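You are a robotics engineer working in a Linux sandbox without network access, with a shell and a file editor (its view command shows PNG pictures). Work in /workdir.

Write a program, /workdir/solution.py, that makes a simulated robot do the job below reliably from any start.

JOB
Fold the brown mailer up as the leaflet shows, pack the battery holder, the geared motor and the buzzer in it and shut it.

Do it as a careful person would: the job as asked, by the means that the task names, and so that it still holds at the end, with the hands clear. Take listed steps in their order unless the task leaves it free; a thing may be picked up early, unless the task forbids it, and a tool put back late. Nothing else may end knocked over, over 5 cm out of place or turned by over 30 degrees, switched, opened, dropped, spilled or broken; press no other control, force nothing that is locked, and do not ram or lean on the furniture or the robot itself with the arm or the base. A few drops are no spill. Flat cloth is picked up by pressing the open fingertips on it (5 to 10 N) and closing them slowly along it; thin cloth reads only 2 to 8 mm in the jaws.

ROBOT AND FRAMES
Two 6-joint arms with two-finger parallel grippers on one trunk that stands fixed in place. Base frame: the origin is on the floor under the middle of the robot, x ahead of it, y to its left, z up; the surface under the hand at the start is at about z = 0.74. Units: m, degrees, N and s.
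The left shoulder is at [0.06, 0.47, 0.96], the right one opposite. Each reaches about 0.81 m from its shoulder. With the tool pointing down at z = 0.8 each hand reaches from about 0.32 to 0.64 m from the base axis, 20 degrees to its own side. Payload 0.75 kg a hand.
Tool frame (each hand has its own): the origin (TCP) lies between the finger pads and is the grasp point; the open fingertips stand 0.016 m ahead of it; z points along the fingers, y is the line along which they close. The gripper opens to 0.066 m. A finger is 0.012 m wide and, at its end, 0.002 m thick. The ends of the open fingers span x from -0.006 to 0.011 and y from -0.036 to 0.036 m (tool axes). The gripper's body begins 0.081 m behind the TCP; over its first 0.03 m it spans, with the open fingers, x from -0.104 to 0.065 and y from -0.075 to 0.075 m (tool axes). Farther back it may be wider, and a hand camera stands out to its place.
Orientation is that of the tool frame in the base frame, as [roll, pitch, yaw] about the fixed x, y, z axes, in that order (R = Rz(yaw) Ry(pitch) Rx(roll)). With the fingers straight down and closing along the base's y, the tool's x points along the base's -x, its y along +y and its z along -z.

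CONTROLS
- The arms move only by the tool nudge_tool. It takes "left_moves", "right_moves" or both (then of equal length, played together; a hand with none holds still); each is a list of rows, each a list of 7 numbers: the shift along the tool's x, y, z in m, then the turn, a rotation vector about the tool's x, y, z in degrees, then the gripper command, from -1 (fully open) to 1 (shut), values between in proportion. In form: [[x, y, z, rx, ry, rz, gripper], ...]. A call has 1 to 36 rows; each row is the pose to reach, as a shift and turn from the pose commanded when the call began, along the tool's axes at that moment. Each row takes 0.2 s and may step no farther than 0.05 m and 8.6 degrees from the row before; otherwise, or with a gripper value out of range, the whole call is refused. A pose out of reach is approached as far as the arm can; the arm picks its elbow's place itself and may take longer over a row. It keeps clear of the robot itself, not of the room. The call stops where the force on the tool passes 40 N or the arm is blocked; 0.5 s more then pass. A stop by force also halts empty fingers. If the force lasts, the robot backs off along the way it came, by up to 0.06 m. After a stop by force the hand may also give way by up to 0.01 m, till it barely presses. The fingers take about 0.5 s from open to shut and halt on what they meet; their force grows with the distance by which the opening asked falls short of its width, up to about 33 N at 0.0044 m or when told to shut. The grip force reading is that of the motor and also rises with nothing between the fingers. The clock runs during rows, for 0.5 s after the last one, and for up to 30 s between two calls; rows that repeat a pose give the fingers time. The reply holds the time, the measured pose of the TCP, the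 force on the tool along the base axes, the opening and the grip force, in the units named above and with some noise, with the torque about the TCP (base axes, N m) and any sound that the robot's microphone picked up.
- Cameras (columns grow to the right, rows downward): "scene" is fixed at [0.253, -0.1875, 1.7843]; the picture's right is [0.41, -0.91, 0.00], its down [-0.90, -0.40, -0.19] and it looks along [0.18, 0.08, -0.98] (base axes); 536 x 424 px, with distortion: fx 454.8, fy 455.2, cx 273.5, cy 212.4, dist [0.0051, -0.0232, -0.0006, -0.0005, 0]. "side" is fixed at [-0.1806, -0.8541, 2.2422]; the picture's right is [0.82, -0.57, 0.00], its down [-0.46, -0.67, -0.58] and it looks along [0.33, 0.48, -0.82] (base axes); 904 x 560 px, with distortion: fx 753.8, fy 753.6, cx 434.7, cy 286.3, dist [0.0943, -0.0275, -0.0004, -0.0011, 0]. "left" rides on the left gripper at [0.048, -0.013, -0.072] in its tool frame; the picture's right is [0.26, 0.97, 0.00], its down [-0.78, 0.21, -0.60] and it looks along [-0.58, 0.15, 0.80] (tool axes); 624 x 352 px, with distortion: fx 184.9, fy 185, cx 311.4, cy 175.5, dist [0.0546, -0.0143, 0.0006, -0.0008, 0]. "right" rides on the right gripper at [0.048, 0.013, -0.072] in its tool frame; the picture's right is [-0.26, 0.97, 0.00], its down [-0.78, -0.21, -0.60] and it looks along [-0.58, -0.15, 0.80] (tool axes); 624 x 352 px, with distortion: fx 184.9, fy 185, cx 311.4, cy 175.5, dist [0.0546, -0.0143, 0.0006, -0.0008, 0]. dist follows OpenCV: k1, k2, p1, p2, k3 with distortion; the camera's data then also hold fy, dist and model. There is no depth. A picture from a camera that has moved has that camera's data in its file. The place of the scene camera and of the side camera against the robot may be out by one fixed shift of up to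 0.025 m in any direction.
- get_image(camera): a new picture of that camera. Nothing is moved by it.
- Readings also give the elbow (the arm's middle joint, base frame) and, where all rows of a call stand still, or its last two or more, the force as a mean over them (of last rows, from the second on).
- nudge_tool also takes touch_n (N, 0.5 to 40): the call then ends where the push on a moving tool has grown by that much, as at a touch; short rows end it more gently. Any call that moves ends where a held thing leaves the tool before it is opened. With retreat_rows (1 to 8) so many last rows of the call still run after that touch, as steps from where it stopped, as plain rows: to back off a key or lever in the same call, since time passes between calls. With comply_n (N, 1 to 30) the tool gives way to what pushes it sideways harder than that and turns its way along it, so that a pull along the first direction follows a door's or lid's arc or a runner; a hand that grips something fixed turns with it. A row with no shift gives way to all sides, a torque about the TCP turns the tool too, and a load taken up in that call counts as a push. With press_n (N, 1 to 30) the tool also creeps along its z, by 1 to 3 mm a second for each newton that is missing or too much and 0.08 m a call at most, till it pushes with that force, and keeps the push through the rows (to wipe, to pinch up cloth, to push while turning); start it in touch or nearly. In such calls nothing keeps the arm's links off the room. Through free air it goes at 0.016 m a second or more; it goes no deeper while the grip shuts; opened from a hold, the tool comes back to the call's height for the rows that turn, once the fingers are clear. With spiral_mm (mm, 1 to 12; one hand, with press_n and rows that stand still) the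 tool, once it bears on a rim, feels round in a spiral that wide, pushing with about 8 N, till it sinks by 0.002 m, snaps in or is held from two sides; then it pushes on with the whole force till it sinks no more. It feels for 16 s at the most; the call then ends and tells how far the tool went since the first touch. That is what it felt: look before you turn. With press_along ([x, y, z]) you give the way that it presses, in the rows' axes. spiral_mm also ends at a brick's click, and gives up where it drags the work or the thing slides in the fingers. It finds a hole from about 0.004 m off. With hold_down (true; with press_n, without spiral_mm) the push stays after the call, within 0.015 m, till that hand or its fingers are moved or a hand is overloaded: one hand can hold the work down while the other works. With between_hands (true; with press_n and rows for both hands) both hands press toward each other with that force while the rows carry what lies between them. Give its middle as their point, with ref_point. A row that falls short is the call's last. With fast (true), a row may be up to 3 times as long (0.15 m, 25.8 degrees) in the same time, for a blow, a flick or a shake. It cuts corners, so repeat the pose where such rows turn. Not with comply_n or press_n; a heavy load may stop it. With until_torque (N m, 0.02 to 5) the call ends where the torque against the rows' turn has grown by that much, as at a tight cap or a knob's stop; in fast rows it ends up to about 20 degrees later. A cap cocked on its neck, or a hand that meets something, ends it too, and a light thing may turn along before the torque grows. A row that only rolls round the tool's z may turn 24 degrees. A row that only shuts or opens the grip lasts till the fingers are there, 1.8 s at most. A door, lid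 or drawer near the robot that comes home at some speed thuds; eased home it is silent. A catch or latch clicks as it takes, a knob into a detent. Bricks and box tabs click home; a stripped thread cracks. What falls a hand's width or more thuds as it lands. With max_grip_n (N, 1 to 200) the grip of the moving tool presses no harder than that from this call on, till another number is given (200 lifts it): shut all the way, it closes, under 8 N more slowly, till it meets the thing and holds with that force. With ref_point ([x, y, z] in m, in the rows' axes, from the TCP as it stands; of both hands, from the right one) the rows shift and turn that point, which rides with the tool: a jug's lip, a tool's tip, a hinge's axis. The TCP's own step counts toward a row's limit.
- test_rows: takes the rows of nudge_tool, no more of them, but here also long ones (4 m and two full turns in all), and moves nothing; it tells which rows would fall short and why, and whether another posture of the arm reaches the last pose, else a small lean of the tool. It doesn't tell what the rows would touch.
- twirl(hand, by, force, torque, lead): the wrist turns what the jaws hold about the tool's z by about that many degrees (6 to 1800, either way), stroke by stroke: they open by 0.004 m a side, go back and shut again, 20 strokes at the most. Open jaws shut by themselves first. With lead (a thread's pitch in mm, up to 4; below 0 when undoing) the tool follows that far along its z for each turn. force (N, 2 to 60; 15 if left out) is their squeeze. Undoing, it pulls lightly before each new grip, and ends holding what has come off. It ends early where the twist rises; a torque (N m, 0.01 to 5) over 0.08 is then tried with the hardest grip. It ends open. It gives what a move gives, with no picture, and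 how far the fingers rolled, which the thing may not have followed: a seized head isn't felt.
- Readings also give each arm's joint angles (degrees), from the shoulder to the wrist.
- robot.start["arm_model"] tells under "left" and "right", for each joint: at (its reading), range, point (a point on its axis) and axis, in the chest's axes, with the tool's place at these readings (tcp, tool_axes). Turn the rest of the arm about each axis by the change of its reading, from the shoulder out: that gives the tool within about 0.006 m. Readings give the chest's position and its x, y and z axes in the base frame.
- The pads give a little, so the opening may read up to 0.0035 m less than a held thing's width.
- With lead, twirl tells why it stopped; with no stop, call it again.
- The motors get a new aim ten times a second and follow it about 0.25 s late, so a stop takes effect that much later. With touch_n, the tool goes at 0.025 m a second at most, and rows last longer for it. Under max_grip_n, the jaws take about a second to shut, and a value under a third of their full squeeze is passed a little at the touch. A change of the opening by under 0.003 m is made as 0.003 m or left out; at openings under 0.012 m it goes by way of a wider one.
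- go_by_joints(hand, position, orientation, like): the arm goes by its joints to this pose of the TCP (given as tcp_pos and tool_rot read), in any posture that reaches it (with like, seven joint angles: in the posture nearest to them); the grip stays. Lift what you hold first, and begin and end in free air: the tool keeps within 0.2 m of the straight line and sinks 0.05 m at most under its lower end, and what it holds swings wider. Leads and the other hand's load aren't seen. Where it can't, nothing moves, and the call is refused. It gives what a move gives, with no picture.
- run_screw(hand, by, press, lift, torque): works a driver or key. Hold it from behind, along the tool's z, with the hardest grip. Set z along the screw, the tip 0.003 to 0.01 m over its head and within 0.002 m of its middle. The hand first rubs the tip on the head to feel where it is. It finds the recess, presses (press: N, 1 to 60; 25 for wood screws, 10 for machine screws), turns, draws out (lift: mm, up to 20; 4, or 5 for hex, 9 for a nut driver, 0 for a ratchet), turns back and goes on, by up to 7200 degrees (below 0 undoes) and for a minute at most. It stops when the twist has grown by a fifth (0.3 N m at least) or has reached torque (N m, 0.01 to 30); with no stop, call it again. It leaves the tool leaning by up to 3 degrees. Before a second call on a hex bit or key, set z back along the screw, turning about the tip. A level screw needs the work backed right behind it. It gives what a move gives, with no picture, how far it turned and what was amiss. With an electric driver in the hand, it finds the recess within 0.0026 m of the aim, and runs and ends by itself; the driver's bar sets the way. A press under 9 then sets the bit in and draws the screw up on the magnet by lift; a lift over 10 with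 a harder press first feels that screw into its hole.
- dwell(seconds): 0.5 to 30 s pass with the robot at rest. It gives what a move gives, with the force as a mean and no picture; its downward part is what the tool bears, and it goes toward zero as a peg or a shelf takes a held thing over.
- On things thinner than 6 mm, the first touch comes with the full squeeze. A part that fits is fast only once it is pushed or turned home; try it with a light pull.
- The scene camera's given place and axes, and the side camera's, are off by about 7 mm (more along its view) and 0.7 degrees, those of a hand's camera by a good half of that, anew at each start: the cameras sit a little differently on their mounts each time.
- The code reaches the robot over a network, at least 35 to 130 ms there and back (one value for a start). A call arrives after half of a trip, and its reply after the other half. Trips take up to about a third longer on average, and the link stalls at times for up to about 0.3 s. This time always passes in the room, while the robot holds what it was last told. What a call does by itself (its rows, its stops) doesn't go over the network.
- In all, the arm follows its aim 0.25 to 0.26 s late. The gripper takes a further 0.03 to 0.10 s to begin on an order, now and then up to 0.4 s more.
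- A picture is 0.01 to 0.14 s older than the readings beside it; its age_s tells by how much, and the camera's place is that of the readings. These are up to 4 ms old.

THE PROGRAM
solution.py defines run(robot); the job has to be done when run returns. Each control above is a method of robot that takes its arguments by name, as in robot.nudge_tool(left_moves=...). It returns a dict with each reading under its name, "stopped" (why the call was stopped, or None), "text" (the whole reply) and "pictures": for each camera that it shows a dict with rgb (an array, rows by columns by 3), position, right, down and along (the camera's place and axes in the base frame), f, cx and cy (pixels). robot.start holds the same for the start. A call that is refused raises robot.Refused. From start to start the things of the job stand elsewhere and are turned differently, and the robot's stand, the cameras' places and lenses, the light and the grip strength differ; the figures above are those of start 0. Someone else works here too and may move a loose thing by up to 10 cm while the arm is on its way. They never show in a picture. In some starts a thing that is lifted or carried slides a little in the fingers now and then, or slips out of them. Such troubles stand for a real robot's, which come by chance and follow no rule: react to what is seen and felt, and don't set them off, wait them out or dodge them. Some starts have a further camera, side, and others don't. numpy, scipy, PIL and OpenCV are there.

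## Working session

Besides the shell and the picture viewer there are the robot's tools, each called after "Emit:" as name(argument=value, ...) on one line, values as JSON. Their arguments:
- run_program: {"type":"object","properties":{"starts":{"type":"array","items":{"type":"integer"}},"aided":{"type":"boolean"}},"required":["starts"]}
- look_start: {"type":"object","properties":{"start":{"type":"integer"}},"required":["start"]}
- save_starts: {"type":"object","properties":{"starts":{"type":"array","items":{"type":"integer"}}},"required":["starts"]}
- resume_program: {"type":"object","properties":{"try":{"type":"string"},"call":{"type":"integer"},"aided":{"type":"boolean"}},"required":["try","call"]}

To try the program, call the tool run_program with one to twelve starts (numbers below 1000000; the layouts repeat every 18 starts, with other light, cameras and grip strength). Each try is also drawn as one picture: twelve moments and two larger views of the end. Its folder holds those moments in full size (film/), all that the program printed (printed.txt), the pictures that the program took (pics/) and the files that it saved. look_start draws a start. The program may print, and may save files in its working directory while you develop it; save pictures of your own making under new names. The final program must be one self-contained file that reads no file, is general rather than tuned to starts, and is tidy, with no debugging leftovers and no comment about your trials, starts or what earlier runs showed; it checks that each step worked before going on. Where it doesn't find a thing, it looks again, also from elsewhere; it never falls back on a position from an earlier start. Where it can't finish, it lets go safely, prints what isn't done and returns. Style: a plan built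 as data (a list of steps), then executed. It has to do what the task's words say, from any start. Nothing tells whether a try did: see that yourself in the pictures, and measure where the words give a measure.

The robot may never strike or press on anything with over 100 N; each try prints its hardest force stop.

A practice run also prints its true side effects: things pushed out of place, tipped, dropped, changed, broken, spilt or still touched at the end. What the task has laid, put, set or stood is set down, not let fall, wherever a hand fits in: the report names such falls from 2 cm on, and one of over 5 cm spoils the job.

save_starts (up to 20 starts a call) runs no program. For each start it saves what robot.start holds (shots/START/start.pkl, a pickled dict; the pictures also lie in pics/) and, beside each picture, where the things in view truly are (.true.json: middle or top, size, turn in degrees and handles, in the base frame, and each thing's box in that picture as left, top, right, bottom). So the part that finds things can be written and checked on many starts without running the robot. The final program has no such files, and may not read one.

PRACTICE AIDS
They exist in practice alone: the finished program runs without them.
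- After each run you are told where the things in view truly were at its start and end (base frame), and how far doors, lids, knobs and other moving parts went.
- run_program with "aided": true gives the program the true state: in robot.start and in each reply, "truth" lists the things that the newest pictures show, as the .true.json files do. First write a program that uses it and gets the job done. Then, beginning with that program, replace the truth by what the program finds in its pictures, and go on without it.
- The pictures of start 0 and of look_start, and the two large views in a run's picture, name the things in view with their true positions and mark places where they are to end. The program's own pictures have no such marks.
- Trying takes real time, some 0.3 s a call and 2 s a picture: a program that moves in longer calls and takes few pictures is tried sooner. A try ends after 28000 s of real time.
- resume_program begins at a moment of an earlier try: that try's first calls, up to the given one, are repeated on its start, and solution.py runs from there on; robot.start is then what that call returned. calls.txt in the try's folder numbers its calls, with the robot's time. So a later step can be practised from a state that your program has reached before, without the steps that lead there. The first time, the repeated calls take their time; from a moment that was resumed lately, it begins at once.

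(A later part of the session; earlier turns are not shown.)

```bash
cd /workdir; cat src/20_view.py src/30_fit.py; cat dev/mv.sh dev/ed.py dev/ld.py; ls runs | tail -20
```

```text
# ---------------------------------------------------------------- pictures

def sample(picture, uv):
    """The picture's values at a two-dimensional array of pixels; nan beyond its rim."""
    uv = uv.astype(np.float32)
    return cv2.remap(picture, uv[..., 0], uv[..., 1], cv2.INTER_LINEAR,
                     borderMode=cv2.BORDER_CONSTANT, borderValue=np.nan)


def ramp(values, low, high):
    return np.clip((values - low) / (high - low), 0, 1).astype(np.float32)


class View:
    """A picture and its camera. Colours are reckoned against the grey of the table."""

    def __init__(self, picture):
        self.focal = np.array([picture['f'], picture.get('fy', picture['f'])])
        self.centre = np.array([picture['cx'], picture['cy']])
        self.dist = np.array(picture.get('dist', np.zeros(5)), float)
        U, _, V = np.linalg.svd(np.c_[picture['right'], picture['down'], picture['along']])
        self.given = self.T = pose(U @ V, picture['position'])
        rgb = cv2.GaussianBlur(np.asarray(picture['rgb'], np.float32), (0, 0), 0.7)
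        self.size = np.array(rgb.shape[1::-1])
        level = rgb.mean(-1)
        grey = (np.ptp(rgb, axis=-1) < 0.27 * level) & (level > 0.55 * np.percentile(level, 90))
        table = np.median(rgb[grey], 0) if grey.mean() > 0.02 else np.percentile(level, 85)
        red, green, blue = np.moveaxis(rgb / np.float32(table), -1, 0)
        self.light = (red + green + blue) / 3
        self.warmth = (red - blue) / (3 * self.light + 0.2)
        self.yellow = (green - blue) / (3 * self.light + 0.2)
        self.brown = ramp(self.warmth, 0.08, 0.13)
        self.bare = (1 - self.brown) * ramp(self.light, 0.5, 0.65)
        self.clear = self.brown + self.bare          # not hidden by the dark arms

    def pixel(self, X):
        """The pixels of points that are given in the camera's frame."""
        z = np.maximum(X[..., 2], 1e-4)
        x, y = X[..., 0] / z, X[..., 1] / z
        k1, k2, p1, p2, k3 = self.dist
        r2 = np.minimum(x * x + y * y, 4.2)
        gain = 1 + r2 * (k1 + r2 * (k2 + r2 * k3))
        return np.stack([x * gain + 2 * p1 * x * y + p2 * (r2 + 2 * x * x),
                         y * gain + p1 * (r2 + 2 * y * y) + 2 * p2 * x * y], -1) * self.focal + self.centre

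    def project(self, points, T=None):
        return self.pixel(apply(inv(self.T if T is None else T), points))

    def holds(self, uv, rim=5):
        return (uv >= rim).all(-1) & (uv < self.size - rim).all(-1)

    def rays(self, uv):
        K = np.array([[self.focal[0], 0, self.centre[0]], [0, self.focal[1], self.centre[1]], [0, 0, 1]])
        xy = cv2.undistortPointsIter(np.asarray(uv, float).reshape(-1, 1, 2), K, self.dist, None, None,
                                     (cv2.TERM_CRITERIA_COUNT, 20, 0)).reshape(-1, 2)
        return np.c_[xy, np.ones(len(xy))]


class Grid:
    """Square cells over a part of the table; columns run along x and rows along y."""

    def __init__(self, low, high, cell):
        self.low, self.cell = np.array(low, float), cell
        self.points = np.stack(np.meshgrid(*(np.arange(a, b, cell) for a, b in zip(low, high))), -1)
        self.shape = self.points.shape[:2]

    def pixel(self, points):
        return (points - self.low) / self.cell

    def seen(self, view, picture, height=0.0):
        """One of a view's pictures as it would look from above, if all in it lay at this height."""
        return sample(picture, view.project(np.dstack([self.points, np.full(self.shape, TABLE + height)])))

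    def best(self, score):
        """The highest of the cells' scores, and its x and y."""
        return score.max(), *self.points[np.unravel_index(score.argmax(), self.shape)]


def correlate(picture, stencil):
    return cv2.filter2D(picture, -1, stencil.astype(np.float32), borderType=cv2.BORDER_CONSTANT)


WORKSPACE = ((0.1, -0.7), (0.85, 0.7))


def find_blank(view, yaws):
    """The rough place of the flat blank, and the share of it that the view shows there."""
    grid = Grid(*WORKSPACE, 0.007)
    card = np.nan_to_num(grid.seen(view, view.brown - view.bare))
    n = int(0.33 / grid.cell)
    found = []
    for yaw in yaws:
        shape = (draw_blank(pose(rz(yaw)), lambda p: p / grid.cell + n, (2 * n + 1,) * 2) >= 0).astype(np.float32)
        stencil = 2 * shape - cv2.dilate(shape, np.ones((5, 5)))
        found.append((*grid.best(correlate(card, stencil / np.abs(stencil).sum())), yaw))
    score, *place = max(found)
    return flat(*place), score


def find_table_edges(view, B):
    """The straight lines that pass close before the flat blank, each as its normal and its offset along that."""
    grid = Grid((0.1, -0.6), (0.65, 0.6), 0.003)
    light = np.nan_to_num(grid.seen(view, view.light))
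    free = cv2.erode((grid.seen(view, view.bare) > 0.5).astype(np.uint8), np.ones((9, 9))) > 0
    slope = np.stack(np.gradient(light - cv2.GaussianBlur(light, (0, 0), 2.5))[::-1], -1)[free]
    lines = []
    for angle in np.arange(-45, 45.1, 0.5):
        normal = np.array([cosd(angle), sind(angle)])
        first = (apply(B, CORNERS)[:, :2] @ normal).min() - 0.08
        band = ((grid.points[free] @ normal - first) / grid.cell).astype(int)
        near = (band > 0) & (band < 36)
        length = np.abs(np.bincount(band[near], np.clip(slope[near] @ normal / 0.02, -1, 1) * grid.cell, 36))
        lines.append((length.max(), *normal, first + grid.cell * length.argmax()))
    edges = [line[1:] for i, line in enumerate(lines) if line[0] > 0.1 and line == max(lines[max(i - 12, 0):i + 13])]
    return np.array(edges + [(1, 0, min(apply(B, CORNERS)[:, 0].min(), 0.2))])


def oblong(x0, x1, width):
    return np.array(list(product((x0, x1), (-width / 2, width / 2)))) * 1e-3


Thing = namedtuple('Thing', 'width spot top feature parts')   # spot, top: where along it to grip and to press
THINGS = {  # parts: outline, height, and the feature's value there
    'battery holder': Thing(0.034, 0, 0, lambda v: ramp(v.light, 0.7, 0.4), [(oblong(-34, 34, 34), 0.018, 1)]),
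    'geared motor': Thing(0.023, -0.004, -0.012, lambda v: ramp(v.yellow, 0.12, 0.22) - 0.4 * ramp(v.light, 0.7, 0.3),
                          [(oblong(25, 32.5, 17), 0.017, -0.4), (oblong(4, 25, 20), 0.017, -0.15),
                           (oblong(-32.5, 4.5, 22.5), 0.019, 1)]),
    'buzzer': Thing(0.033, 0, 0, lambda v: ramp(v.light, 0.9, 1.35),
                    [(oblong(-24, 24, 8), 0.002, 0.7),
                     (0.0165 * np.c_[cosd(np.arange(0, 360, 15)), sind(np.arange(0, 360, 15))], 0.017, 1)])}


def match_thing(view, thing, grid, yaws, lean):
    """The best likeness of a thing within the grid, and its x, y and yaw; lean is the parallax for each metre."""
    feature = np.nan_to_num(grid.seen(view, thing.feature(view), 0.009))
    n, rim = int(0.07 / grid.cell), 2 * int(0.01 / grid.cell) + 1
    found = []
    for yaw in yaws:
        shape = np.zeros((2 * n + 1,) * 2, np.float32)
        for outline, height, value in thing.parts:
            corners = np.concatenate([outline @ rz(yaw)[:2, :2].T + lean * (z - 0.009) for z in (0, height)])
            hull = cv2.convexHull(np.round(8 * (corners / grid.cell + n)).astype(np.int32))
            cv2.fillConvexPoly(shape, hull, value, shift=3)
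        weight = cv2.dilate(np.float32(shape != 0), cv2.getStructuringElement(cv2.MORPH_ELLIPSE, (rim, rim)))
        weight /= weight.sum()
        level = ramp(correlate(feature, (shape == 1) / (shape == 1).sum()), 0.2, 0.45)
        shape = cv2.GaussianBlur(shape, (0, 0), 0.8)
        shape -= (shape * weight).sum()
        spread = np.abs(correlate(feature ** 2, weight) - correlate(feature, weight) ** 2) + 0.1 ** 2
        likeness = correlate(feature, shape * weight) / np.sqrt(spread * (shape ** 2 * weight).sum())
        found.append((*grid.best(likeness * level), yaw))
    return max(found)


def find_thing(view, name, window=WORKSPACE):
    """Where a thing lies on the table, and how alike the picture is there, from 0 to 1."""
    thing = THINGS[name]
    _, x, y, _ = match_thing(view, thing, Grid(*window, 0.004), np.radians(np.arange(0, 360, 20)), np.zeros(2))
    eye, spot = view.T[:3, 3], np.array([x, y])
    lean = np.clip((spot - eye[:2]) / (eye[2] - TABLE - 0.009), -2, 2)
    grid = Grid(spot - 0.07, spot + 0.07, 0.0015)
    score, *place = match_thing(view, thing, grid, np.radians(np.arange(0, 360, 5)), lean)
    return flat(*place), score


# ---------------------------------------------------------------- fitting the mailer's shape to pictures

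def lay_marks(step=0.005):
    """Points along the panels' edges and dark lines: panel, place, normal, and a line's crease (-1 for an edge)."""
    marks = []

    def add(name, a, b, crease):
        n, along = int(np.linalg.norm(b - a) / step), unit(b - a)
        marks.extend((NAMES.index(name), *(a + (b - a) * (k + 0.5) / n), along[1], -along[0], crease) for k in range(n))

    for name, (parent, pin, axis, outline) in PANELS.items():
        for a, b in zip(outline, np.roll(outline, -1, 0)):
            add(name, a, b, -1)
        if parent and not name.endswith(('top', 'inner')):
            a, *_, b = outline[np.abs((outline - pin[:2]) @ [axis[1], axis[0]]) < 1e-4]
            trim = (b - a) * (0.36 if name.endswith('outer') else 0.06)
            add(name, a + trim, b - trim, NAMES.index(name))
    for x, y in product((-0.0905, 0.0905), (-0.041, 0.021)):
        add('base', np.array([x, y]), np.array([x, y + 0.0201]), 0)
    marks = np.array(marks)
    marks = marks[(np.abs(marks[:, 1]) < SIDE_END - 0.001) | (np.abs(marks[:, 2]) < 0.018)]
    return marks[:, 0].astype(int), marks[:, 1:3], np.c_[marks[:, 3:5], np.zeros(len(marks))], marks[:, 5].astype(int)


MARKS = lay_marks()
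Sighting = namedtuple('Sighting', 'panel point normal uv sigma reach expected')
Fit = namedtuple('Fit', 'B angles cameras good expected information')


def placed(B, angles):
    return np.array([B @ T for T in frames(angles).values()])


def moved(F, panel, points):
    return np.einsum('nij,nj->ni', F[panel, :3, :3], points) + F[panel, :3, 3]


def cast(F, eye, rays):
    """The nearest panel along each ray, and how many ray lengths away it is."""
    origin, way = np.einsum('pi,pij->pj', eye - F[:, :3, 3], F[:, :3, :3])[:, None], rays @ F[:, :3, :3]
    depth = (MID - origin[..., 2]) / (way[..., 2] + 1e-12)
    hit = (panel_at(origin[..., :2] + depth[..., None] * way[..., :2]) == np.arange(len(F))[:, None]) & (depth > 0)
    depth = np.where(hit, depth, np.inf)
    return np.where(hit.any(0), depth.argmin(0), -1), depth.min(0)


def peak(score, offsets):
    """Where each row of scores peaks, and how high; of like peaks the one nearer the middle wins."""
    score = np.nan_to_num(score, nan=-1)
    before, top, after = score[:, :-2], score[:, 1:-1], score[:, 2:]
    height = np.where((before > 0) & (after > 0) & (top >= before) & (top >= after), top, 0)
    place = offsets[1:-1] + np.diff(offsets)[0] / 2 * (before - after) / np.minimum(before - 2 * top + after, -1e-6)
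    best = np.arange(len(top)), np.argmax(height * (1 - 0.3 * np.abs(offsets[1:-1]) / offsets[-1]), 1)
    return place[best], height[best]


def sight_marks(view, T, F, angles, reach):
    """Seeks the visible marks within reach millimetres of where a camera at T should show them."""
    panel, point, normal, crease = MARKS
    eye = T[:3, 3]
    to_eye = np.einsum('nji,nj->ni', F[panel, :3, :3], eye - F[panel, :3, 3]) - np.c_[point, np.full(len(point), MID)]
    cut_shows = ((to_eye * normal).sum(1) > 0) & (crease < 0)
    point = np.c_[point, np.where((to_eye[:, 2] > 0) != cut_shows, 2 * MID, 0)]
    X = apply(inv(T), moved(F, panel, point))
    uv = view.pixel(X)
    unfolded = np.array([abs(angles.get(name, 0)) < 12 for name in NAMES])[crease] & (to_eye[:, 2] > 0)
    shown = (((crease < 0) | unfolded) & (np.hypot(X[:, 0], X[:, 1]) < 2 * X[:, 2]) & (X[:, 2] > 0.02)
             & view.holds(uv) & (np.abs(to_eye[:, 2]) > 0.1 * np.linalg.norm(to_eye, axis=1)))
    if not shown.any():
        return None
    panel, point, normal, crease, X, uv = (a[shown] for a in (panel, point, normal, crease, X, uv))
    along, across = (view.project(moved(F, panel, point + 0.001 * d), T) - uv for d in (np.cross(EZ, normal), normal))
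    along /= np.linalg.norm(along, axis=1)[:, None] + 1e-9
    per_mm = along[:, 1] * across[:, 0] - along[:, 0] * across[:, 1]
    out = along[:, ::-1] * [1, -1] * np.sign(per_mm)[:, None]
    scale = view.focal[0] * 0.001 / np.linalg.norm(X, axis=1)
    aside = (2.5 + 2.5 * scale)[:, None] * out
    (inner, _), (outer, depth) = (cast(F, eye, view.rays(uv + k * aside) @ T[:3, :3].T) for k in (-1, 1))
    bent = np.abs((F[panel, :3, 2] * F[outer, :3, 2]).sum(1)) < 0.9
    is_line = (crease >= 0) & (outer >= 0) & ~bent
    is_rim = (crease < 0) & (outer < 0)
    is_step = (crease < 0) & (outer >= 0) & bent & (depth > X[:, 2] + 0.012)

    reach = max(round(reach * np.median(scale)), 2)
    offsets = np.arange(-reach, reach + 0.01, 0.5)
    N, L = out[:, None], 2 * along[:, None]
    G, W = uv[:, None] + offsets[:, None] * N, np.clip(4 * np.abs(per_mm), 2.5, 12)[:, None, None] * N

    def light(at):
        return sum(sample(view.light, at + k * L) for k in (-1, 0, 1)) / 3 + 0.005

    def least(picture, middle, away):
        return np.minimum(sample(picture, middle - away), sample(picture, middle + away))

    a, b = light(G - W), light(G + W)
    on_card = least(view.brown, G, W) > 0.5
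    rim = (sample(view.warmth, G - 1.5 * N) - sample(view.warmth, G + 1.5 * N)) / 0.05
    line = (1 - (light(G - 0.2 * W) + light(G) + light(G + 0.2 * W)) / (1.5 * (a + b))) / 0.035
    step = np.abs(np.log(light(G - 1.5 * N) / light(G + 1.5 * N))) / 0.08
    score = np.select([is_rim[:, None] & (least(view.clear, G, 3.5 * N) > 0.5),
                       (is_line & (np.abs(per_mm) > 0.35))[:, None] & on_card & (np.abs(a - b) < 0.2 * a),
                       is_step[:, None] & on_card], [rim, line, step], -1)
    offset, height = peak(score, offsets)
    expected = (inner == panel) & (is_line | is_rim | is_step) & (least(view.clear, uv[None], aside)[0] > 0.5)
    ok = expected & (height > 1)
    sigma = np.hypot(0.5, np.where(is_step, 1.2, 0.3) * scale)
    return Sighting(panel[ok], point[ok], out[ok], (uv + offset[:, None] * out)[ok], sigma[ok], reach,
                    np.bincount(panel[ok | expected & ~is_line], minlength=len(NAMES)))


def misses(view, T, seen, points):
    return ((view.project(points, T) - seen.uv) * seen.normal).sum(1)


def fit_card(views, B, angles, loose, place=(0.01, 0.04), shake=(0.0007, 0.005), reaches=(14, 9, 6, 4, 3)):
    """Fits the box's place, its crease angles and the cameras' poses to the views.

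    loose gives the spread of uncertain creases; place and shake give the spread in shift and turn of the box and
    of the cameras.
    """
    n = 3 + len(CREASES)
    first = np.array([angles.get(name, 0.0) for name in CREASES])
    spread = [loose.get(name, 3.0 if abs(angle) > 3 else 0.3) for name, angle in zip(CREASES, first)]
    prior = 1 / np.r_[place[0], place, np.radians(spread), np.tile(np.repeat(shake, 3), len(views))] ** 2
    x = np.zeros(len(prior))

    def state():
        box, folds = B @ pose(rz(x[2]), [x[0], x[1], 0]), dict(zip(CREASES, first + np.degrees(x[3:n])))
        cameras = [B @ exp6(d) @ inv(B) @ view.T for view, d in zip(views, x[n:].reshape(-1, 6))]
        return box, folds, cameras, placed(box, folds)

    for reach, repeat in product(reaches, range(3)):
        box, folds, cameras, F = state()
        if repeat == 0:
            sightings = [sight_marks(view, T, F, folds, reach) for view, T in zip(views, cameras)]
        axes = np.array([T[:3, :3] @ PANELS[name].axis for name, T in zip(CREASES, F[1:])])
        pins = np.array([apply(T, PANELS[name].pin) for name, T in zip(CREASES, F[1:])])
        information, slope = np.zeros((len(x), len(x))), np.zeros(len(x))
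        good, expected = np.zeros((2, len(NAMES)), int)
        for k, (view, T, seen) in enumerate(zip(views, cameras, sightings)):
            if seen is None:
                continue
            P = moved(F, seen.panel, seen.point)
            miss = misses(view, T, seen, P)
            pull = np.stack([(misses(view, T, seen, P + e) - miss) / 1e-5 for e in 1e-5 * np.eye(3)], 1)
            whole = np.c_[pull @ B[:3, :3], np.cross(P - B[:3, 3], pull) @ B[:3, :3]]
            J = np.zeros((len(P), len(x)))
            J[:, :3] = whole[:, [0, 1, 5]]
            J[:, 3:n] = (np.cross(P[:, None] - pins, pull[:, None]) * axes).sum(2) * CARRIES[seen.panel]
            J[:, n + 6 * k:n + 6 * k + 6] = -whole
            weight = 1 / (3 * (np.maximum(seen.sigma, seen.reach / 5) ** 2 + miss ** 2))
            information += J.T @ (J * weight[:, None])
            slope += J.T @ (weight * miss)
            good += np.bincount(seen.panel[np.abs(miss) < 2.2 * seen.sigma], minlength=len(NAMES))
            expected += seen.expected
        x -= np.linalg.solve(information + np.diag(prior), slope + prior * x)
    return Fit(*state()[:3], good, expected, information)


def agreement(views, B, angles):
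    """How many more of the marks the views show than they lack, if the box stood so."""
    F = placed(B, angles)
    sightings = filter(None, (sight_marks(view, view.T, F, angles, 5) for view in views))
    return sum(len(seen.panel) - 0.4 * seen.expected.sum() for seen in sightings)


def find_box(view, B, angles):
    """The rough place, within a hand's length of B, where the box's outline covers the brown in a view from above."""
    grid = Grid(B[:2, 3] - 0.48, B[:2, 3] + 0.48, 0.005)
    card = np.nan_to_num(grid.seen(view, view.brown - view.bare))
    near = np.linalg.norm(grid.points - B[:2, 3], axis=-1) < 0.15
    eye, n = view.T[:3, 3] - B[:3, 3], int(0.33 / grid.cell)
    found = []
    for yaw in heading(B) + np.radians(np.arange(-45, 46, 2.5)):
        shape = np.zeros((2 * n + 1,) * 2, np.float32)
        for T, panel in zip(placed(pose(rz(yaw)), angles), PANELS.values()):
            P = apply(T, np.c_[panel.outline, np.full(len(panel.outline), MID)])
            shadow = eye[:2] + (P[:, :2] - eye[:2]) * eye[2] / (eye[2] - P[:, 2:])
            cv2.fillPoly(shape, [np.round(8 * (shadow / grid.cell + n)).astype(np.int32)], 1, shift=3)
        found.append((*grid.best(correlate(card, shape) * near), yaw))
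    return flat(*max(found)[1:])


#!/bin/bash
# mv.sh RUN from to [pattern]
awk -v a=$2 -v b=$3 '{n=substr($1,2)+0} n>=a && n<=b' /workdir/runs/$1/moves.txt | grep -E "${4:-nudge|dwell|go_by}" | sed -E 's/<[a-z_]+:[0-9]+//g; s/ nudge//; s/ [0-9]+s / /; s/\[ +/[/g; s/ +/ /g'
import glob
def sub(old,new,count=1):
    hits=[f for f in sorted(glob.glob('/workdir/src/*.py')) if old in open(f).read()]
    n=sum(open(f).read().count(old) for f in hits)
    if n!=count: print('!!! %d matches:'%n,old[:70]); return
    for f in hits: s=open(f).read(); open(f,'w').write(s.replace(old,new))
def put(name,new):
    """replace a top-level def/class"""
    import re
    for f in sorted(glob.glob('/workdir/src/*.py')):
        s=open(f).read(); m=re.search(r'^(def|class) %s\b.*?(?=^\S|\Z)'%name,s,re.S|re.M)
        if m: open(f,'w').write(s[:m.start()]+(new.strip('\n')+('\n\n\n' if m.end()<len(s) or not f.endswith('90_run.py') else '\n') if new else '')+s[m.end():]); return
    print('!!! no def',name)
import glob,pickle,json,sys,os,time
for _f in sorted(glob.glob('/workdir/src/*.py')): exec(compile(open(_f).read(),_f,'exec'))
np.set_printoptions(precision=2,suppress=True,linewidth=200)
TR=pickle.load(open('/workdir/shots/truth.pkl','rb'))
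for _s in range(18): TR[_s]=TR[_s+18]={**TR[_s],**TR[_s+18]}
def start(s): return pickle.load(open('/workdir/shots/%d/start.pkl'%s,'rb'))
def trueB(s): x,y,a=TR[s%18]['brown mailer']; return flat(x,y,np.radians(a))
sys.path.insert(0,'/workdir/dev'); from mont import mont
if os.path.exists('/tmp/a.png'): os.remove('/tmp/a.png')
049_start14
050_start14
051_start14
052_start14
053_start14
054_start14
055_start14
056_start14
057_start14
059_start14
059_start7
060_start14
060_start7
061_start14
062_start1
062_start10
062_start15
062_start4
063_start4
064_start4
```

```bash
cd /workdir; tail -45 runs/062_start10/log.txt | cut -c1-220; dev/mv.sh 062_start10 427 462
```

```text
 [301] fold_side:1553 (0.369 -0.000 -90.7) err(0.5 -0.5 -0.3) 313/388 LO=90(90) LT=81(82) LI=99(97) LFE=90(90) LBE=90(92)
STEP 12 pack the battery holder call 303 t=766
 [305] battery holder 0.85 (0.521 0.293 -65.0) err(-3.4 1.4 177.4)
 [312] pack:1614 (0.369 0.000 -90.7) err(0.0 -0.4 -0.2) 243/303 
 [320] covered 1.00
STEP 13 pack the geared motor call 321 t=798
 [323] geared motor 0.92 (0.333 -0.386 90.0) err(3.0 -3.0 -1.6)
   [329] pack:1613: stopped in row 5 (right hand): the held thing left the tool; the commanded pose is now the measured one
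 [331] pack:1614 (0.371 -0.001 -90.6) err(1.1 1.0 -0.2) 214/265 
   TROUBLE [332] the geared motor is not in the fingers ['pack:1615', 'still_held:1594']
   [333] retrace:816<withdraw:1763: stopped in row 25 (right hand): the force on the tool passed its limit at 55 N (the readings are from after the stop); the commanded pose is now the measured one
 [346] watch:1257 (0.369 -0.000 -90.8) err(0.3 -0.4 -0.4) 304/383 
AGAIN 13 pack the geared motor call 348 t=839
 [351] geared motor 0.81 (0.338 -0.391 100.0) err(-2.1 -3.0 7.4)
 [353] geared motor 0.91 (0.338 -0.385 95.0) err(3.9 -2.8 2.4)
 [358] pack:1614 (0.371 0.000 -90.7) err(-0.1 1.0 -0.3) 193/248 
 [366] covered 0.94
STEP 14 pack the buzzer call 367 t=873
 [369] buzzer 0.84 (0.392 -0.475 -110.0) err(-3.5 1.2 -0.6)
 [376] pack:1614 (0.371 0.000 -90.7) err(0.1 1.3 -0.3) 190/252 tuck=11(13)
 [385] covered 1.00
STEP 15 fold the right wing call 386 t=906
 [389] fold_wing:1646 (0.369 0.000 -90.8) err(-0.1 -0.5 -0.4) 202/240 
 [396] fold_wing:1650 (0.370 -0.000 -90.5) err(0.3 -1.2 -0.1) 210/240 
 [405] fold_wing:1655 (0.370 -0.002 -90.9) err(0.9 -1.5 -0.4) 266/367,276/378 RW=90(89)
STEP 16 fold the left wing call 407 t=973
 [410] fold_wing:1646 (0.370 -0.001 -90.8) err(-0.2 -1.7 -0.4) 165/209 
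 [416] fold_wing:1650 (0.367 -0.001 -90.6) err(0.3 -0.3 -0.2) 145/203 
 [425] fold_wing:1655 (0.367 -0.001 -90.4) err(0.6 -0.6 0.1) 289/405 LW=94(91)
STEP 17 fold the tuck call 427 t=1040
 [429] fold_tuck:1676 (0.367 -0.002 -90.3) err(1.1 -0.7 0.1) 336/485 
 [438] fold_tuck:1685 (0.368 -0.000 -90.3) err(0.4 -0.3 0.1) 306/416,307/413 back=90(90) tuck=61(13)
STEP 18 shut the lid call 440 t=1060
 [442] shut_lid:1701 (0.368 -0.000 -90.2) err(0.4 -0.3 0.2) 231/321 tuck=61(64)
 [455] shut_lid:1713 (0.412 0.014 -86.7) err(0.5 0.0 -0.3) 38/251,157/279,329/431 lid=36(1) tuck=70(64)
AGAIN 18 shut the lid call 457 t=1129
 [459] shut_lid:1701 (0.411 0.014 -86.8) err(0.8 -0.5 -0.3) 224/299 lid=35(37) tuck=69(70)
 [472] shut_lid:1713 (0.451 0.019 -84.8) err(1.1 0.1 0.7) 31/239,115/232,243/333 lid=41(37) tuck=30(70)
AGAIN 18 shut the lid call 474 t=1195
 [476] shut_lid:1701 (0.451 0.018 -85.1) err(1.6 0.2 0.4) 204/267 front=93(90) lid=42(44) LW=91(91)
 [489] shut_lid:1713 (0.485 0.031 -83.7) err(0.1 -0.8 0.8) 24/224,129/224,268/395 lid=46(44) tuck=94(70)
AGAIN 18 shut the lid call 491 t=1262
 [493] shut_lid:1701 (0.486 0.031 -83.9) err(0.8 -0.5 0.5) 211/307 
 [506] shut_lid:1713 (0.518 0.044 -81.0) err(-0.3 -0.9 0.4) 30/245,156/238,272/366 lid=49(44) tuck=70(70)
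END ['shut the lid'] calls 518 t=1342 LO=90 LT=82 LFE=90 LBE=90 LI=97 front=90 back=90 LW=91 lid=44 RO=90 RFE=90 RBE=90 tuck=70 RT=79 RI=100 RW=89
[428] fold_tuck:1675 | r [160.2 49.5 268.9] off[2.1 0. -1.2] F[3 -6 0] w0.0
[432] fold_tuck:1678 | r [29. 47.9 263.4] off[0.9 -1.4 -1.5] F[5 -7 0] w0.0
[433] fold_tuck:1680 | r [31.5 45.1 244.3] off[3.4 5.1 -4.6] F[-7 7 0] w0.0
[434] fold_tuck:1681 | r [30.5 -12.2 155.4] off[2.4 1.4 -1.7] F[5 -7 6] w0.0
[435] dwell fold_tuck:1683 | l [-240.8 3.1 110.6] off[-0. 1.3 0.6] F[1 1 -5] w65.9 | r [30.5 -12.2 155.4] off[2.4 1.4 -1.7] F[5 -7 7] w0.0
[436] fold_tuck:1684 | r [187.2 13.5 259.6] off[-0.9 1.2 -0.4] F[-4 8 -3] w0.0
[437] watch:1256 | l [-240.1 0.6 109.3] off[-0.1 0.6 -0.7] F[1 7 -4] w65.9 | r [240.7 -0.9 109. ] off[0.7 -0.9 -1. ] F[3 -5 2] w65.9
[441] shut_lid:1700 | r [138.3 86.2 202.8] off[-1.7 -2.4 0.9] F[3 -10 2] w65.9
[444] shut_lid:1702 | r [39.3 73.1 196.2] off[-0.7 -2.6 2.1] F[6 -11 2] w65.9
[445] shut_lid:1703 | r [41. 41. 174.1] off[1. 1.4 0.1] F[-7 13 -3] w54.1
[446] shut_lid:1705 | r [40.6 31.9 162.8] off[0.6 -0.2 3.9] F[-6 8 4] w36.7
[447] shut_lid:1706 | r [39.1 -35.3 87. ] off[-0.9 -2.9 -1.4] F[-2 0 5] w36.3
[448] shut_lid:1707 | r [41.3 -57.6 119.6] off[1.3 1. 0.2] F[-7 4 -3] w52.6
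[449] shut_lid:1708 | r [0.8 -24.8 151.4] off[0.8 0.3 1.6] F[9 -6 0] w0.0
[450] shut_lid:1709 | r [6. -46.1 56. ] off[6. -7.1 -13.3] F[0 -1 4] w0.0
[451] dwell shut_lid:1710 | l [-238.3 -0.7 109.3] off[0. 0.4 -0.7] F[1 8 -4] w65.9 | r [6.4 -46.2 55.4] off[6.4 -7.2 -13.8] F[0 -2 4] w0.0
[452] shut_lid:1711 | r [-0.4 -41.9 150.1] off[-0.4 -2.9 -0.9] F[0 0 -5] w0.0
[453] dwell shut_lid:1712 | l [-238.3 -0.7 109.3] off[0. 0.4 -0.7] F[1 7 -4] w65.9 | r [-0.3 -41.9 150.2] off[-0.3 -2.9 -0.8] F[-1 0 -5] w0.0
[454] watch:1256 | l [-239.9 -0.5 109.2] off[0.1 -0.5 -0.8] F[2 3 -4] w65.9 | r [239.9 -0.8 109. ] off[-0.1 -0.8 -1. ] F[-1 2 3] w65.7
[458] shut_lid:1700 | r [139. -0.1 192.2] off[-1. -0. 0.2] F[2 -7 0] w65.7
[461] shut_lid:1702 | r [39.1 -7. 180.3] off[-0.9 -2.3 2.6] F[6 -8 1] w65.7
[462] shut_lid:1703 | r [40.3 -19.7 138.7] off[0.3 -1. -0.4] F[-8 10 -2] w50.9
```

```bash
cd /workdir; for r in 062_start1 062_start15 062_start4; do echo == $r; grep -E "STEP|AGAIN|TROUBLE|END|click" runs/$r/log.txt | cut -c1-200; done
```

```text
== 062_start1
STEP 0 find the mailer call 0 t=0
STEP 1 choose where to work call 41 t=91
STEP 2 make room for folding call 41 t=91
STEP 3 turn the blank sideways call 52 t=112
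STEP 4 raise the back wall call 83 t=156
   TROUBLE [97] the tuck did not come up ['raise_back:1348']
AGAIN 4 raise the back wall call 111 t=218
   TROUBLE [124] the tuck did not come up ['raise_back:1348']
AGAIN 4 raise the back wall call 138 t=279
   TROUBLE [153] the tuck did not come up ['raise_back:1348']
AGAIN 4 raise the back wall call 167 t=343
STEP 5 fold the front wall up call 200 t=418
STEP 6 turn the box back call 219 t=484
STEP 7 fold the back wall up call 233 t=512
STEP 8 fold the right ears in call 249 t=574
STEP 9 fold the left ears in call 269 t=673
STEP 10 fold the right side and lock it call 289 t=772
   TROUBLE [321] the tabs did not click home ['fold_side:1549', 'roll_side:1518']
AGAIN 10 fold the right side and lock it call 341 t=911
   TROUBLE [365] the tabs did not click home ['fold_side:1549', 'roll_side:1518']
AGAIN 10 fold the right side and lock it call 382 t=1010
   TROUBLE [406] the tabs did not click home ['fold_side:1549', 'roll_side:1518']
AGAIN 10 fold the right side and lock it call 423 t=1109
   TROUBLE [449] the tabs did not click home ['fold_side:1549', 'roll_side:1518']
END ['fold the right side and lock it'] calls 476 t=1226 LFE=96 LO=0 LT=0 LI=-0 front=89 LBE=91 back=83 RFE=90 LW=0 RO=90 lid=1 RT=76 RBE=90 RW=1 RI=103 tuck=13
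== 062_start15
STEP 0 find the mailer call 0 t=0
STEP 1 choose where to work call 41 t=94
STEP 2 make room for folding call 41 t=94
STEP 3 turn the blank sideways call 53 t=121
STEP 4 raise the back wall call 75 t=150
   TROUBLE [90] the tuck did not come up ['raise_back:1348']
AGAIN 4 raise the back wall call 104 t=213
   TROUBLE [119] the tuck did not come up ['raise_back:1348']
AGAIN 4 raise the back wall call 133 t=276
   TROUBLE [148] the tuck did not come up ['raise_back:1348']
AGAIN 4 raise the back wall call 162 t=340
STEP 5 fold the front wall up call 197 t=418
STEP 6 turn the box back call 216 t=482
STEP 7 fold the back wall up call 232 t=512
   TROUBLE [239] a joint of the right arm would pass its limit ['fold_back:1421', 'fly:830', 'both:820']
AGAIN 7 fold the back wall up call 252 t=539
STEP 8 fold the right ears in call 268 t=601
STEP 9 fold the left ears in call 288 t=699
STEP 10 fold the right side and lock it call 308 t=798
   TROUBLE [340] the tabs did not click home ['fold_side:1549', 'roll_side:1518']
   [341] retrace:816<withdraw:1763: heard: click, click
AGAIN 10 fold the right side and lock it call 360 t=935
   TROUBLE [386] the tabs did not click home ['fold_side:1549', 'roll_side:1518']
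AGAIN 10 fold the right side and lock it call 403 t=1035
   TROUBLE [428] the tabs did not click home ['fold_side:1549', 'roll_side:1518']
AGAIN 10 fold the right side and lock it call 445 t=1134
   TROUBLE [470] the tabs did not click home ['fold_side:1549', 'roll_side:1518']
END ['fold the right side and lock it'] calls 497 t=1247 LBE=90 back=91 LO=0 LW=0 lid=1 LT=0 LI=0 LFE=98 front=90 RBE=90 RW=1 tuck=15 RO=90 RFE=90 RT=74 RI=105
== 062_start4
STEP 0 find the mailer call 0 t=0
STEP 1 choose where to work call 41 t=93
STEP 2 make room for folding call 41 t=93
STEP 3 turn the blank sideways call 52 t=115
STEP 4 raise the back wall call 83 t=155
   TROUBLE [98] the tuck did not come up ['raise_back:1348']
AGAIN 4 raise the back wall call 112 t=217
   TROUBLE [127] the tuck did not come up ['raise_back:1348']
AGAIN 4 raise the back wall call 141 t=280
   TROUBLE [156] the tuck did not come up ['raise_back:1348']
AGAIN 4 raise the back wall call 170 t=342
   TROUBLE [185] the tuck did not come up ['raise_back:1348']
END ['raise the back wall'] calls 209 t=417 LBE=0 back=-0 LO=0 LW=0 lid=0 LT=-0 LI=0 LFE=-0 front=0 RBE=0 tuck=0 RW=0 RO=0 RFE=0 RT=-0 RI=0
```

```bash
cd /workdir; tail -22 runs/057_start14/printed.txt | cut -c1-250; cat dev/end.py | sed -n '/def ridge/,$p'; sed -n '/def shut/,$p' dev/end.py | head -40; cat dev/dry2.py
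```

```text
[253] 150 [ 52.9  43.2 129.3] F[ 0.5  0.1 -0.9]: M[0.377, 0.001, 0.741] -90.0 t0 Bk=88 lid=-4 RLW=153 tuck=13
[258] free: M[0.379, -0.003, 0.741] -90.0 t0 lid=-1 RLW=92
[265] held: M[0.377, 0.0, 0.742] -90.0 t0 Bk=89 RBE=90
[269] 50 [117.9  14.6 117.2] F[-1.7 -2.   2. ]: M[0.377, 0.0, 0.744] -90.0 t2 Bk=91 F=91 LLW=53
[271] 100 [ 79.9  13.7 127.7] F[-1.2 -0.3  0.3]: M[0.377, 0.0, 0.742] -90.0 t0 F=90 LLW=102 lid=0
[273] 150 [ 53.5  42.7 129.9] F[ 4.1 -4.3 -2.5]: M[0.377, 0.0, 0.741] -90.0 t0 LLW=152 lid=-4
[278] free: M[0.377, 0.002, 0.741] -90.0 t0 LLW=91
CHECKPOINT wings call 278
[282] on [ 32.   44.6 245.5] F[ 2.6  2.3 -5.5]: M[0.377, 0.002, 0.742] -90.0 t0 Bk=89 lid=-0
[285] 45 [ 30.5  -1.3 230. ] F[  3.2   2.9 -11.3]:  lid=8 tuck=37
[288] 80 [ 30.9 -17.2 189.5] F[ 1.   0.3 -3.4]: M[0.389, 0.003, 0.741] -88.0 t0 lid=10 tuck=74
[291] 112 [ 30.1  -9.1 157.2] F[-1.2 -2.8 -3.1]:  Bk=91 lid=8 tuck=112
[294] free: M[0.389, 0.004, 0.741] -88.0 t0 lid=1 tuck=57
CHECKPOINT tuck call 294
[299] gripped 0.0360 [ 39.7  31.2 162.8] F[  3.1   3.7 -10. ]:  lid=11 tuck=116
[302] 35 [ 39.8  -5.9 139.7] F[ 2.4  3.5 -8.5]: M[0.388, 0.003, 0.741] -88.0 t0 lid=33 tuck=117
[305] 55 [ 40.2 -26.8 109.8] F[ 0.7  0.3 -3.2]: M[0.389, 0.003, 0.741] -88.0 t0 lid=56 tuck=115
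[308] 70 [ 40.9 -34.4  85.6] F[ 0.6  0.3 -2.1]: M[0.392, 0.001, 0.741] -88.0 t0 lid=72 tuck=112
CHECKPOINT in call 308
[311] let go: M[0.391, 0.0, 0.741] -89.0 t0 lid=69 tuck=104
[315] home [ -0.7 -41.   69. ] F[  1.8   3.8 -17.6]: M[0.389, -0.002, 0.741] -89.0 t0 lid=91 tuck=88
[320] end: M[0.389, -0.001, 0.741] -89.0 t0 
def ridge(h,B,lid,a,r=0.031,N=0.0,gap=0.0,back=0.0,X=0.04):
    """one fingertip on the lid and the other on the tuck, r from the crease between them"""
    ang={'back':90,'lid':lid,'tuck':a}; P=on('lid',ang,X,0.241-r); Q=on('tuck',ang,X,0.241+r); y=unit(P-Q); d=np.cross(y,X_); k=np.interp(lid+a/2,[30,66,113],[58,45,15]); z=cosd(k)*d-sind(k)*X_
    return stop(h,B,(P+Q)/2-back*d,z,X_,min(np.linalg.norm(P-Q)+gap,OPEN),push=-N*Z_)
def shut(rig,f):
    B=rig.B; A=rig.ang; l0=A['lid']+A['back']-90; a0=A['tuck']; R=lambda *a,**k:ridge(f,B,*a,**k); cams=('side','scene')
    fly(rig,{f:[R(l0,a0,gap=1,back=0.05,X=0.14),R(l0,a0,gap=1,back=0.035)]}); go(rig,f,[R(l0,a0,gap=1),R(l0+3,a0+5,N=2)],0.008)
    go(rig,f,[R(l0+8,a,N=5) for a in (80,92,104,116)],0.005); A.update(lid=l0+8,tuck=116); show(rig,'gripped %.4f '%rig.arm[f].width+state(rig,f),cams)
    for l in (35,55,70):
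        go(rig,f,[R(u,116,N=4) for u in np.linspace(A['lid'],l,4)[1:]],0.006); A['lid']=l; show(rig,'%d '%l+state(rig,f),cams)
    checkpoint(rig,'in')
    go(rig,f,[R(72,100,N=3),R(72,100,gap=0.01,back=0.04)],0.006); cheat(rig,'let go',cams)
    P=lambda l,N=0,up=0:stop(f,B,on('lid',{'back':90,'lid':l},0,0.225)+up*Z_,way(180,65),X_,push=-N*Z_)
    go(rig,f,[P(60,0,0.03)],0.02); go(rig,f,[P(70,2),P(80,4),P(90,5),P(91,15)],0.006); A.update(lid=90,tuck=90); show(rig,'home '+state(rig,f),cams); wait(rig,30)
    go(rig,f,[P(90),P(90,0,0.08)],0.01); wait(rig,5); cheat(rig,'end',cams)
def shut(rig,f):
    B=rig.B; A=rig.ang; l0=A['lid']+A['back']-90; a0=A['tuck']; R=lambda *a,**k:ridge(f,B,*a,**k); cams=('side','scene')
    fly(rig,{f:[R(l0,a0,gap=1,back=0.05,X=0.14),R(l0,a0,gap=1,back=0.035)]}); go(rig,f,[R(l0,a0,gap=1),R(l0+3,a0+5,N=2)],0.008)
    go(rig,f,[R(l0+8,a,N=5) for a in (80,92,104,116)],0.005); A.update(lid=l0+8,tuck=116); show(rig,'gripped %.4f '%rig.arm[f].width+state(rig,f),cams)
    for l in (35,55,70):
        go(rig,f,[R(u,116,N=4) for u in np.linspace(A['lid'],l,4)[1:]],0.006); A['lid']=l; show(rig,'%d '%l+state(rig,f),cams)
    checkpoint(rig,'in')
    go(rig,f,[R(72,100,N=3),R(72,100,gap=0.01,back=0.04)],0.006); cheat(rig,'let go',cams)
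    P=lambda l,N=0,up=0:stop(f,B,on('lid',{'back':90,'lid':l},0,0.225)+up*Z_,way(180,65),X_,push=-N*Z_)
    go(rig,f,[P(60,0,0.03)],0.02); go(rig,f,[P(70,2),P(80,4),P(90,5),P(91,15)],0.006); A.update(lid=90,tuck=90); show(rig,'home '+state(rig,f),cams); wait(rig,30)
    go(rig,f,[P(90),P(90,0,0.08)],0.01); wait(rig,5); cheat(rig,'end',cams)
# dry run of src over layouts: reach and clearances.  usage: dry2.py [-q] starts...
import sys; exec(open('/workdir/dev/ld.py').read()); from clear import parts,sdf,cloud
CL=cloud(PANELS); QUIET='-q' in sys.argv
class Fake:
    Refused=KeyError
    def __init__(s,n): s.start=start(n); s.n=0; s.t=0; s.pics=0
    def __getattr__(s,name):
        def f(**kw):
            s.n+=1; s.t+=kw.get('seconds',0)+0.5
            for k in ('left_moves','right_moves'):
                if k in kw:
                    r=np.array([[0]*7]+kw[k]); T=[exp6(np.r_[x[:3],np.radians(x[3:6])]) for x in r]; d=np.array([log6(inv(a)@b) for a,b in zip(T,T[1:])])
                    if np.linalg.norm(d[:,:3],axis=1).max()>0.049 or np.degrees(np.linalg.norm(d[:,3:],axis=1).max())>8.3: print('   ROW TOO LONG',where(),np.degrees(np.linalg.norm(d[:,3:],axis=1).max()))
            s.t+=0.2*len(kw.get('left_moves',kw.get('right_moves',[])))
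            return dict(stopped=None,text='')
        return f
def where():
    import inspect
    return '<'.join('%s:%d'%(f.function,f.lineno) for f in inspect.stack(0) if '/src/' in f.filename and '40_arm' not in f.filename and '90_run' not in f.filename)[:44]
def take(s,r):
    s.clicks+=1
    for a in s.arms.values(): a.q=a.aim.copy(); a.width=max(a.opening,0.03 if 'pack' in where() else 0)
    return ""
Rig.take=take; Rig.look=lambda s,c:None; _play=Rig.play
def play(rig,paths,**kw):
    near={}; now={h:rig.arms[h].row() for h in HANDS}; paths={h:np.array(p) for h,p in paths.items()}; N=max(map(len,paths.values())); w=where()
    import inspect; flying=any(f.function in('fly','pack','unpin','withdraw','leave_front') for f in inspect.stack(0))
    def note(k,d,lim,f):
        if d<lim and d<near.get(k[:2],(9,))[0]: near[k[:2]]=(d,k[2],f)
    for f in np.linspace(0,1,min(N,4 if QUIET else 10)+1)[1:]:
        H={}
        for h in HANDS:
            row=now[h] if h not in paths else np.array([np.interp(f*len(paths[h]),np.arange(len(paths[h])+1),c) for c in np.r_[[now[h]],paths[h]].T])
            wr=chain(h,row[:6])[3][:3,3]
            if h in paths: note((h[0],'DECK','wrist'),np.hypot(max(wr[0]-0.176,0),max(abs(wr[2]-0.882)-0.02,0))-0.07,0.005,f)
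            H[h]=(rig.arms[h].tool(row[:6]),parts(h,row[6]))
        for h,(T,PP) in H.items():
            for pn,(E,pts) in PP.items():
                W=apply(T,pts)
                if h in paths:
                    if not pn.startswith('tip'): note((h[0],'table',pn),W[:,2].min()-0.74,0.0 if pn[:3]=='fin' else 0.004,f)
                    note((h[0],'deck',pn),np.maximum(W[:,0]-0.176,np.abs(W[:,2]-0.882)-0.02).min(),0.006,f)
                if h=='left' and np.linalg.norm(T[:3,3]-H['right'][0][:3,3])<0.3:
                    Q=apply(inv(H['right'][0]),W)
                    for qn,(E2,_) in H['right'][1].items(): note(('l','HAND',pn+'/'+qn),sdf(E2,Q).min(),0.004,f)
            if not flying or h not in paths or QUIET and 'pack' not in w: continue
            F=frames(rig.angles)
            for name,C in CL.items():
                Q=apply(inv(T)@rig.B@F[name],C)
                for pn,(E,pts) in PP.items(): note((h[0],name,pn),sdf(E,Q).min()-0.0015,0.003 if pn[:3]!='tip' else -0.001,f)
    q5=min(np.degrees(np.abs(p[:,4]).min()) for p in paths.values()); q3=min(np.degrees(p[:,2].min()) for p in paths.values())
    s=' '.join('%s.%s:%s %.0f@%.1f'%(h,p,n,d*1e3,f) for (h,n),(d,p,f) in near.items())+(' q5=%.0f'%q5 if q5<15 else '')+(' q3=%.0f'%q3 if q3<36 else '')
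    if s: print('  ',w,s)
    _play(rig,paths,**kw)
Rig.play=play
def see(rig,hands=HANDS): rig.unsure=[]; rig.robot.pics+=1+len(hands)
def covered(*a): return 1
def find_thing(view,name,window=None):
    if window: return RIG.things[name],1
    x,y,a=TR[S][name]; return flat(x,y,np.radians(a)),1
def survey(rig):
    B=rig.B=trueB(S); rig.angles=dict.fromkeys(CREASES,0.); v=View(rig.robot.start['pictures']['scene']); v.T=register(v,B,(0.02,0.012)).cameras[0]; stand_aside(rig)
    for arm in rig.arms.values():
        q=arm.aim
        for look in LOOKS: rig.swing(arm.hand,looking_at(arm,B,*look))
        rig.swing(arm.hand,q)
    rig.table=np.r_[find_table_edges(v,B),[(-1,0,-apply(B,CORNERS)[:,0].max())]]
_slide=slide
def slide(rig,name,choose): a=rig.things[name][:2,3]; _slide(rig,name,choose); print('   slid',name,a,rig.things[name][:2,3])
xyz=lambda B:'(%.3f %.3f %.0f)'%(*B[:2,3],np.degrees(heading(B)))
for S in map(int,[a for a in sys.argv[1:] if a[0]!='-']):
    print('start',S); RIG=Rig(Fake(S)); u=execute(RIG,build_plan()); withdraw(RIG); print('  =>',xyz(RIG.sideways),xyz(RIG.bench),[x.what for x in u][:1],RIG.robot.n,RIG.robot.pics,round(RIG.robot.t))
```

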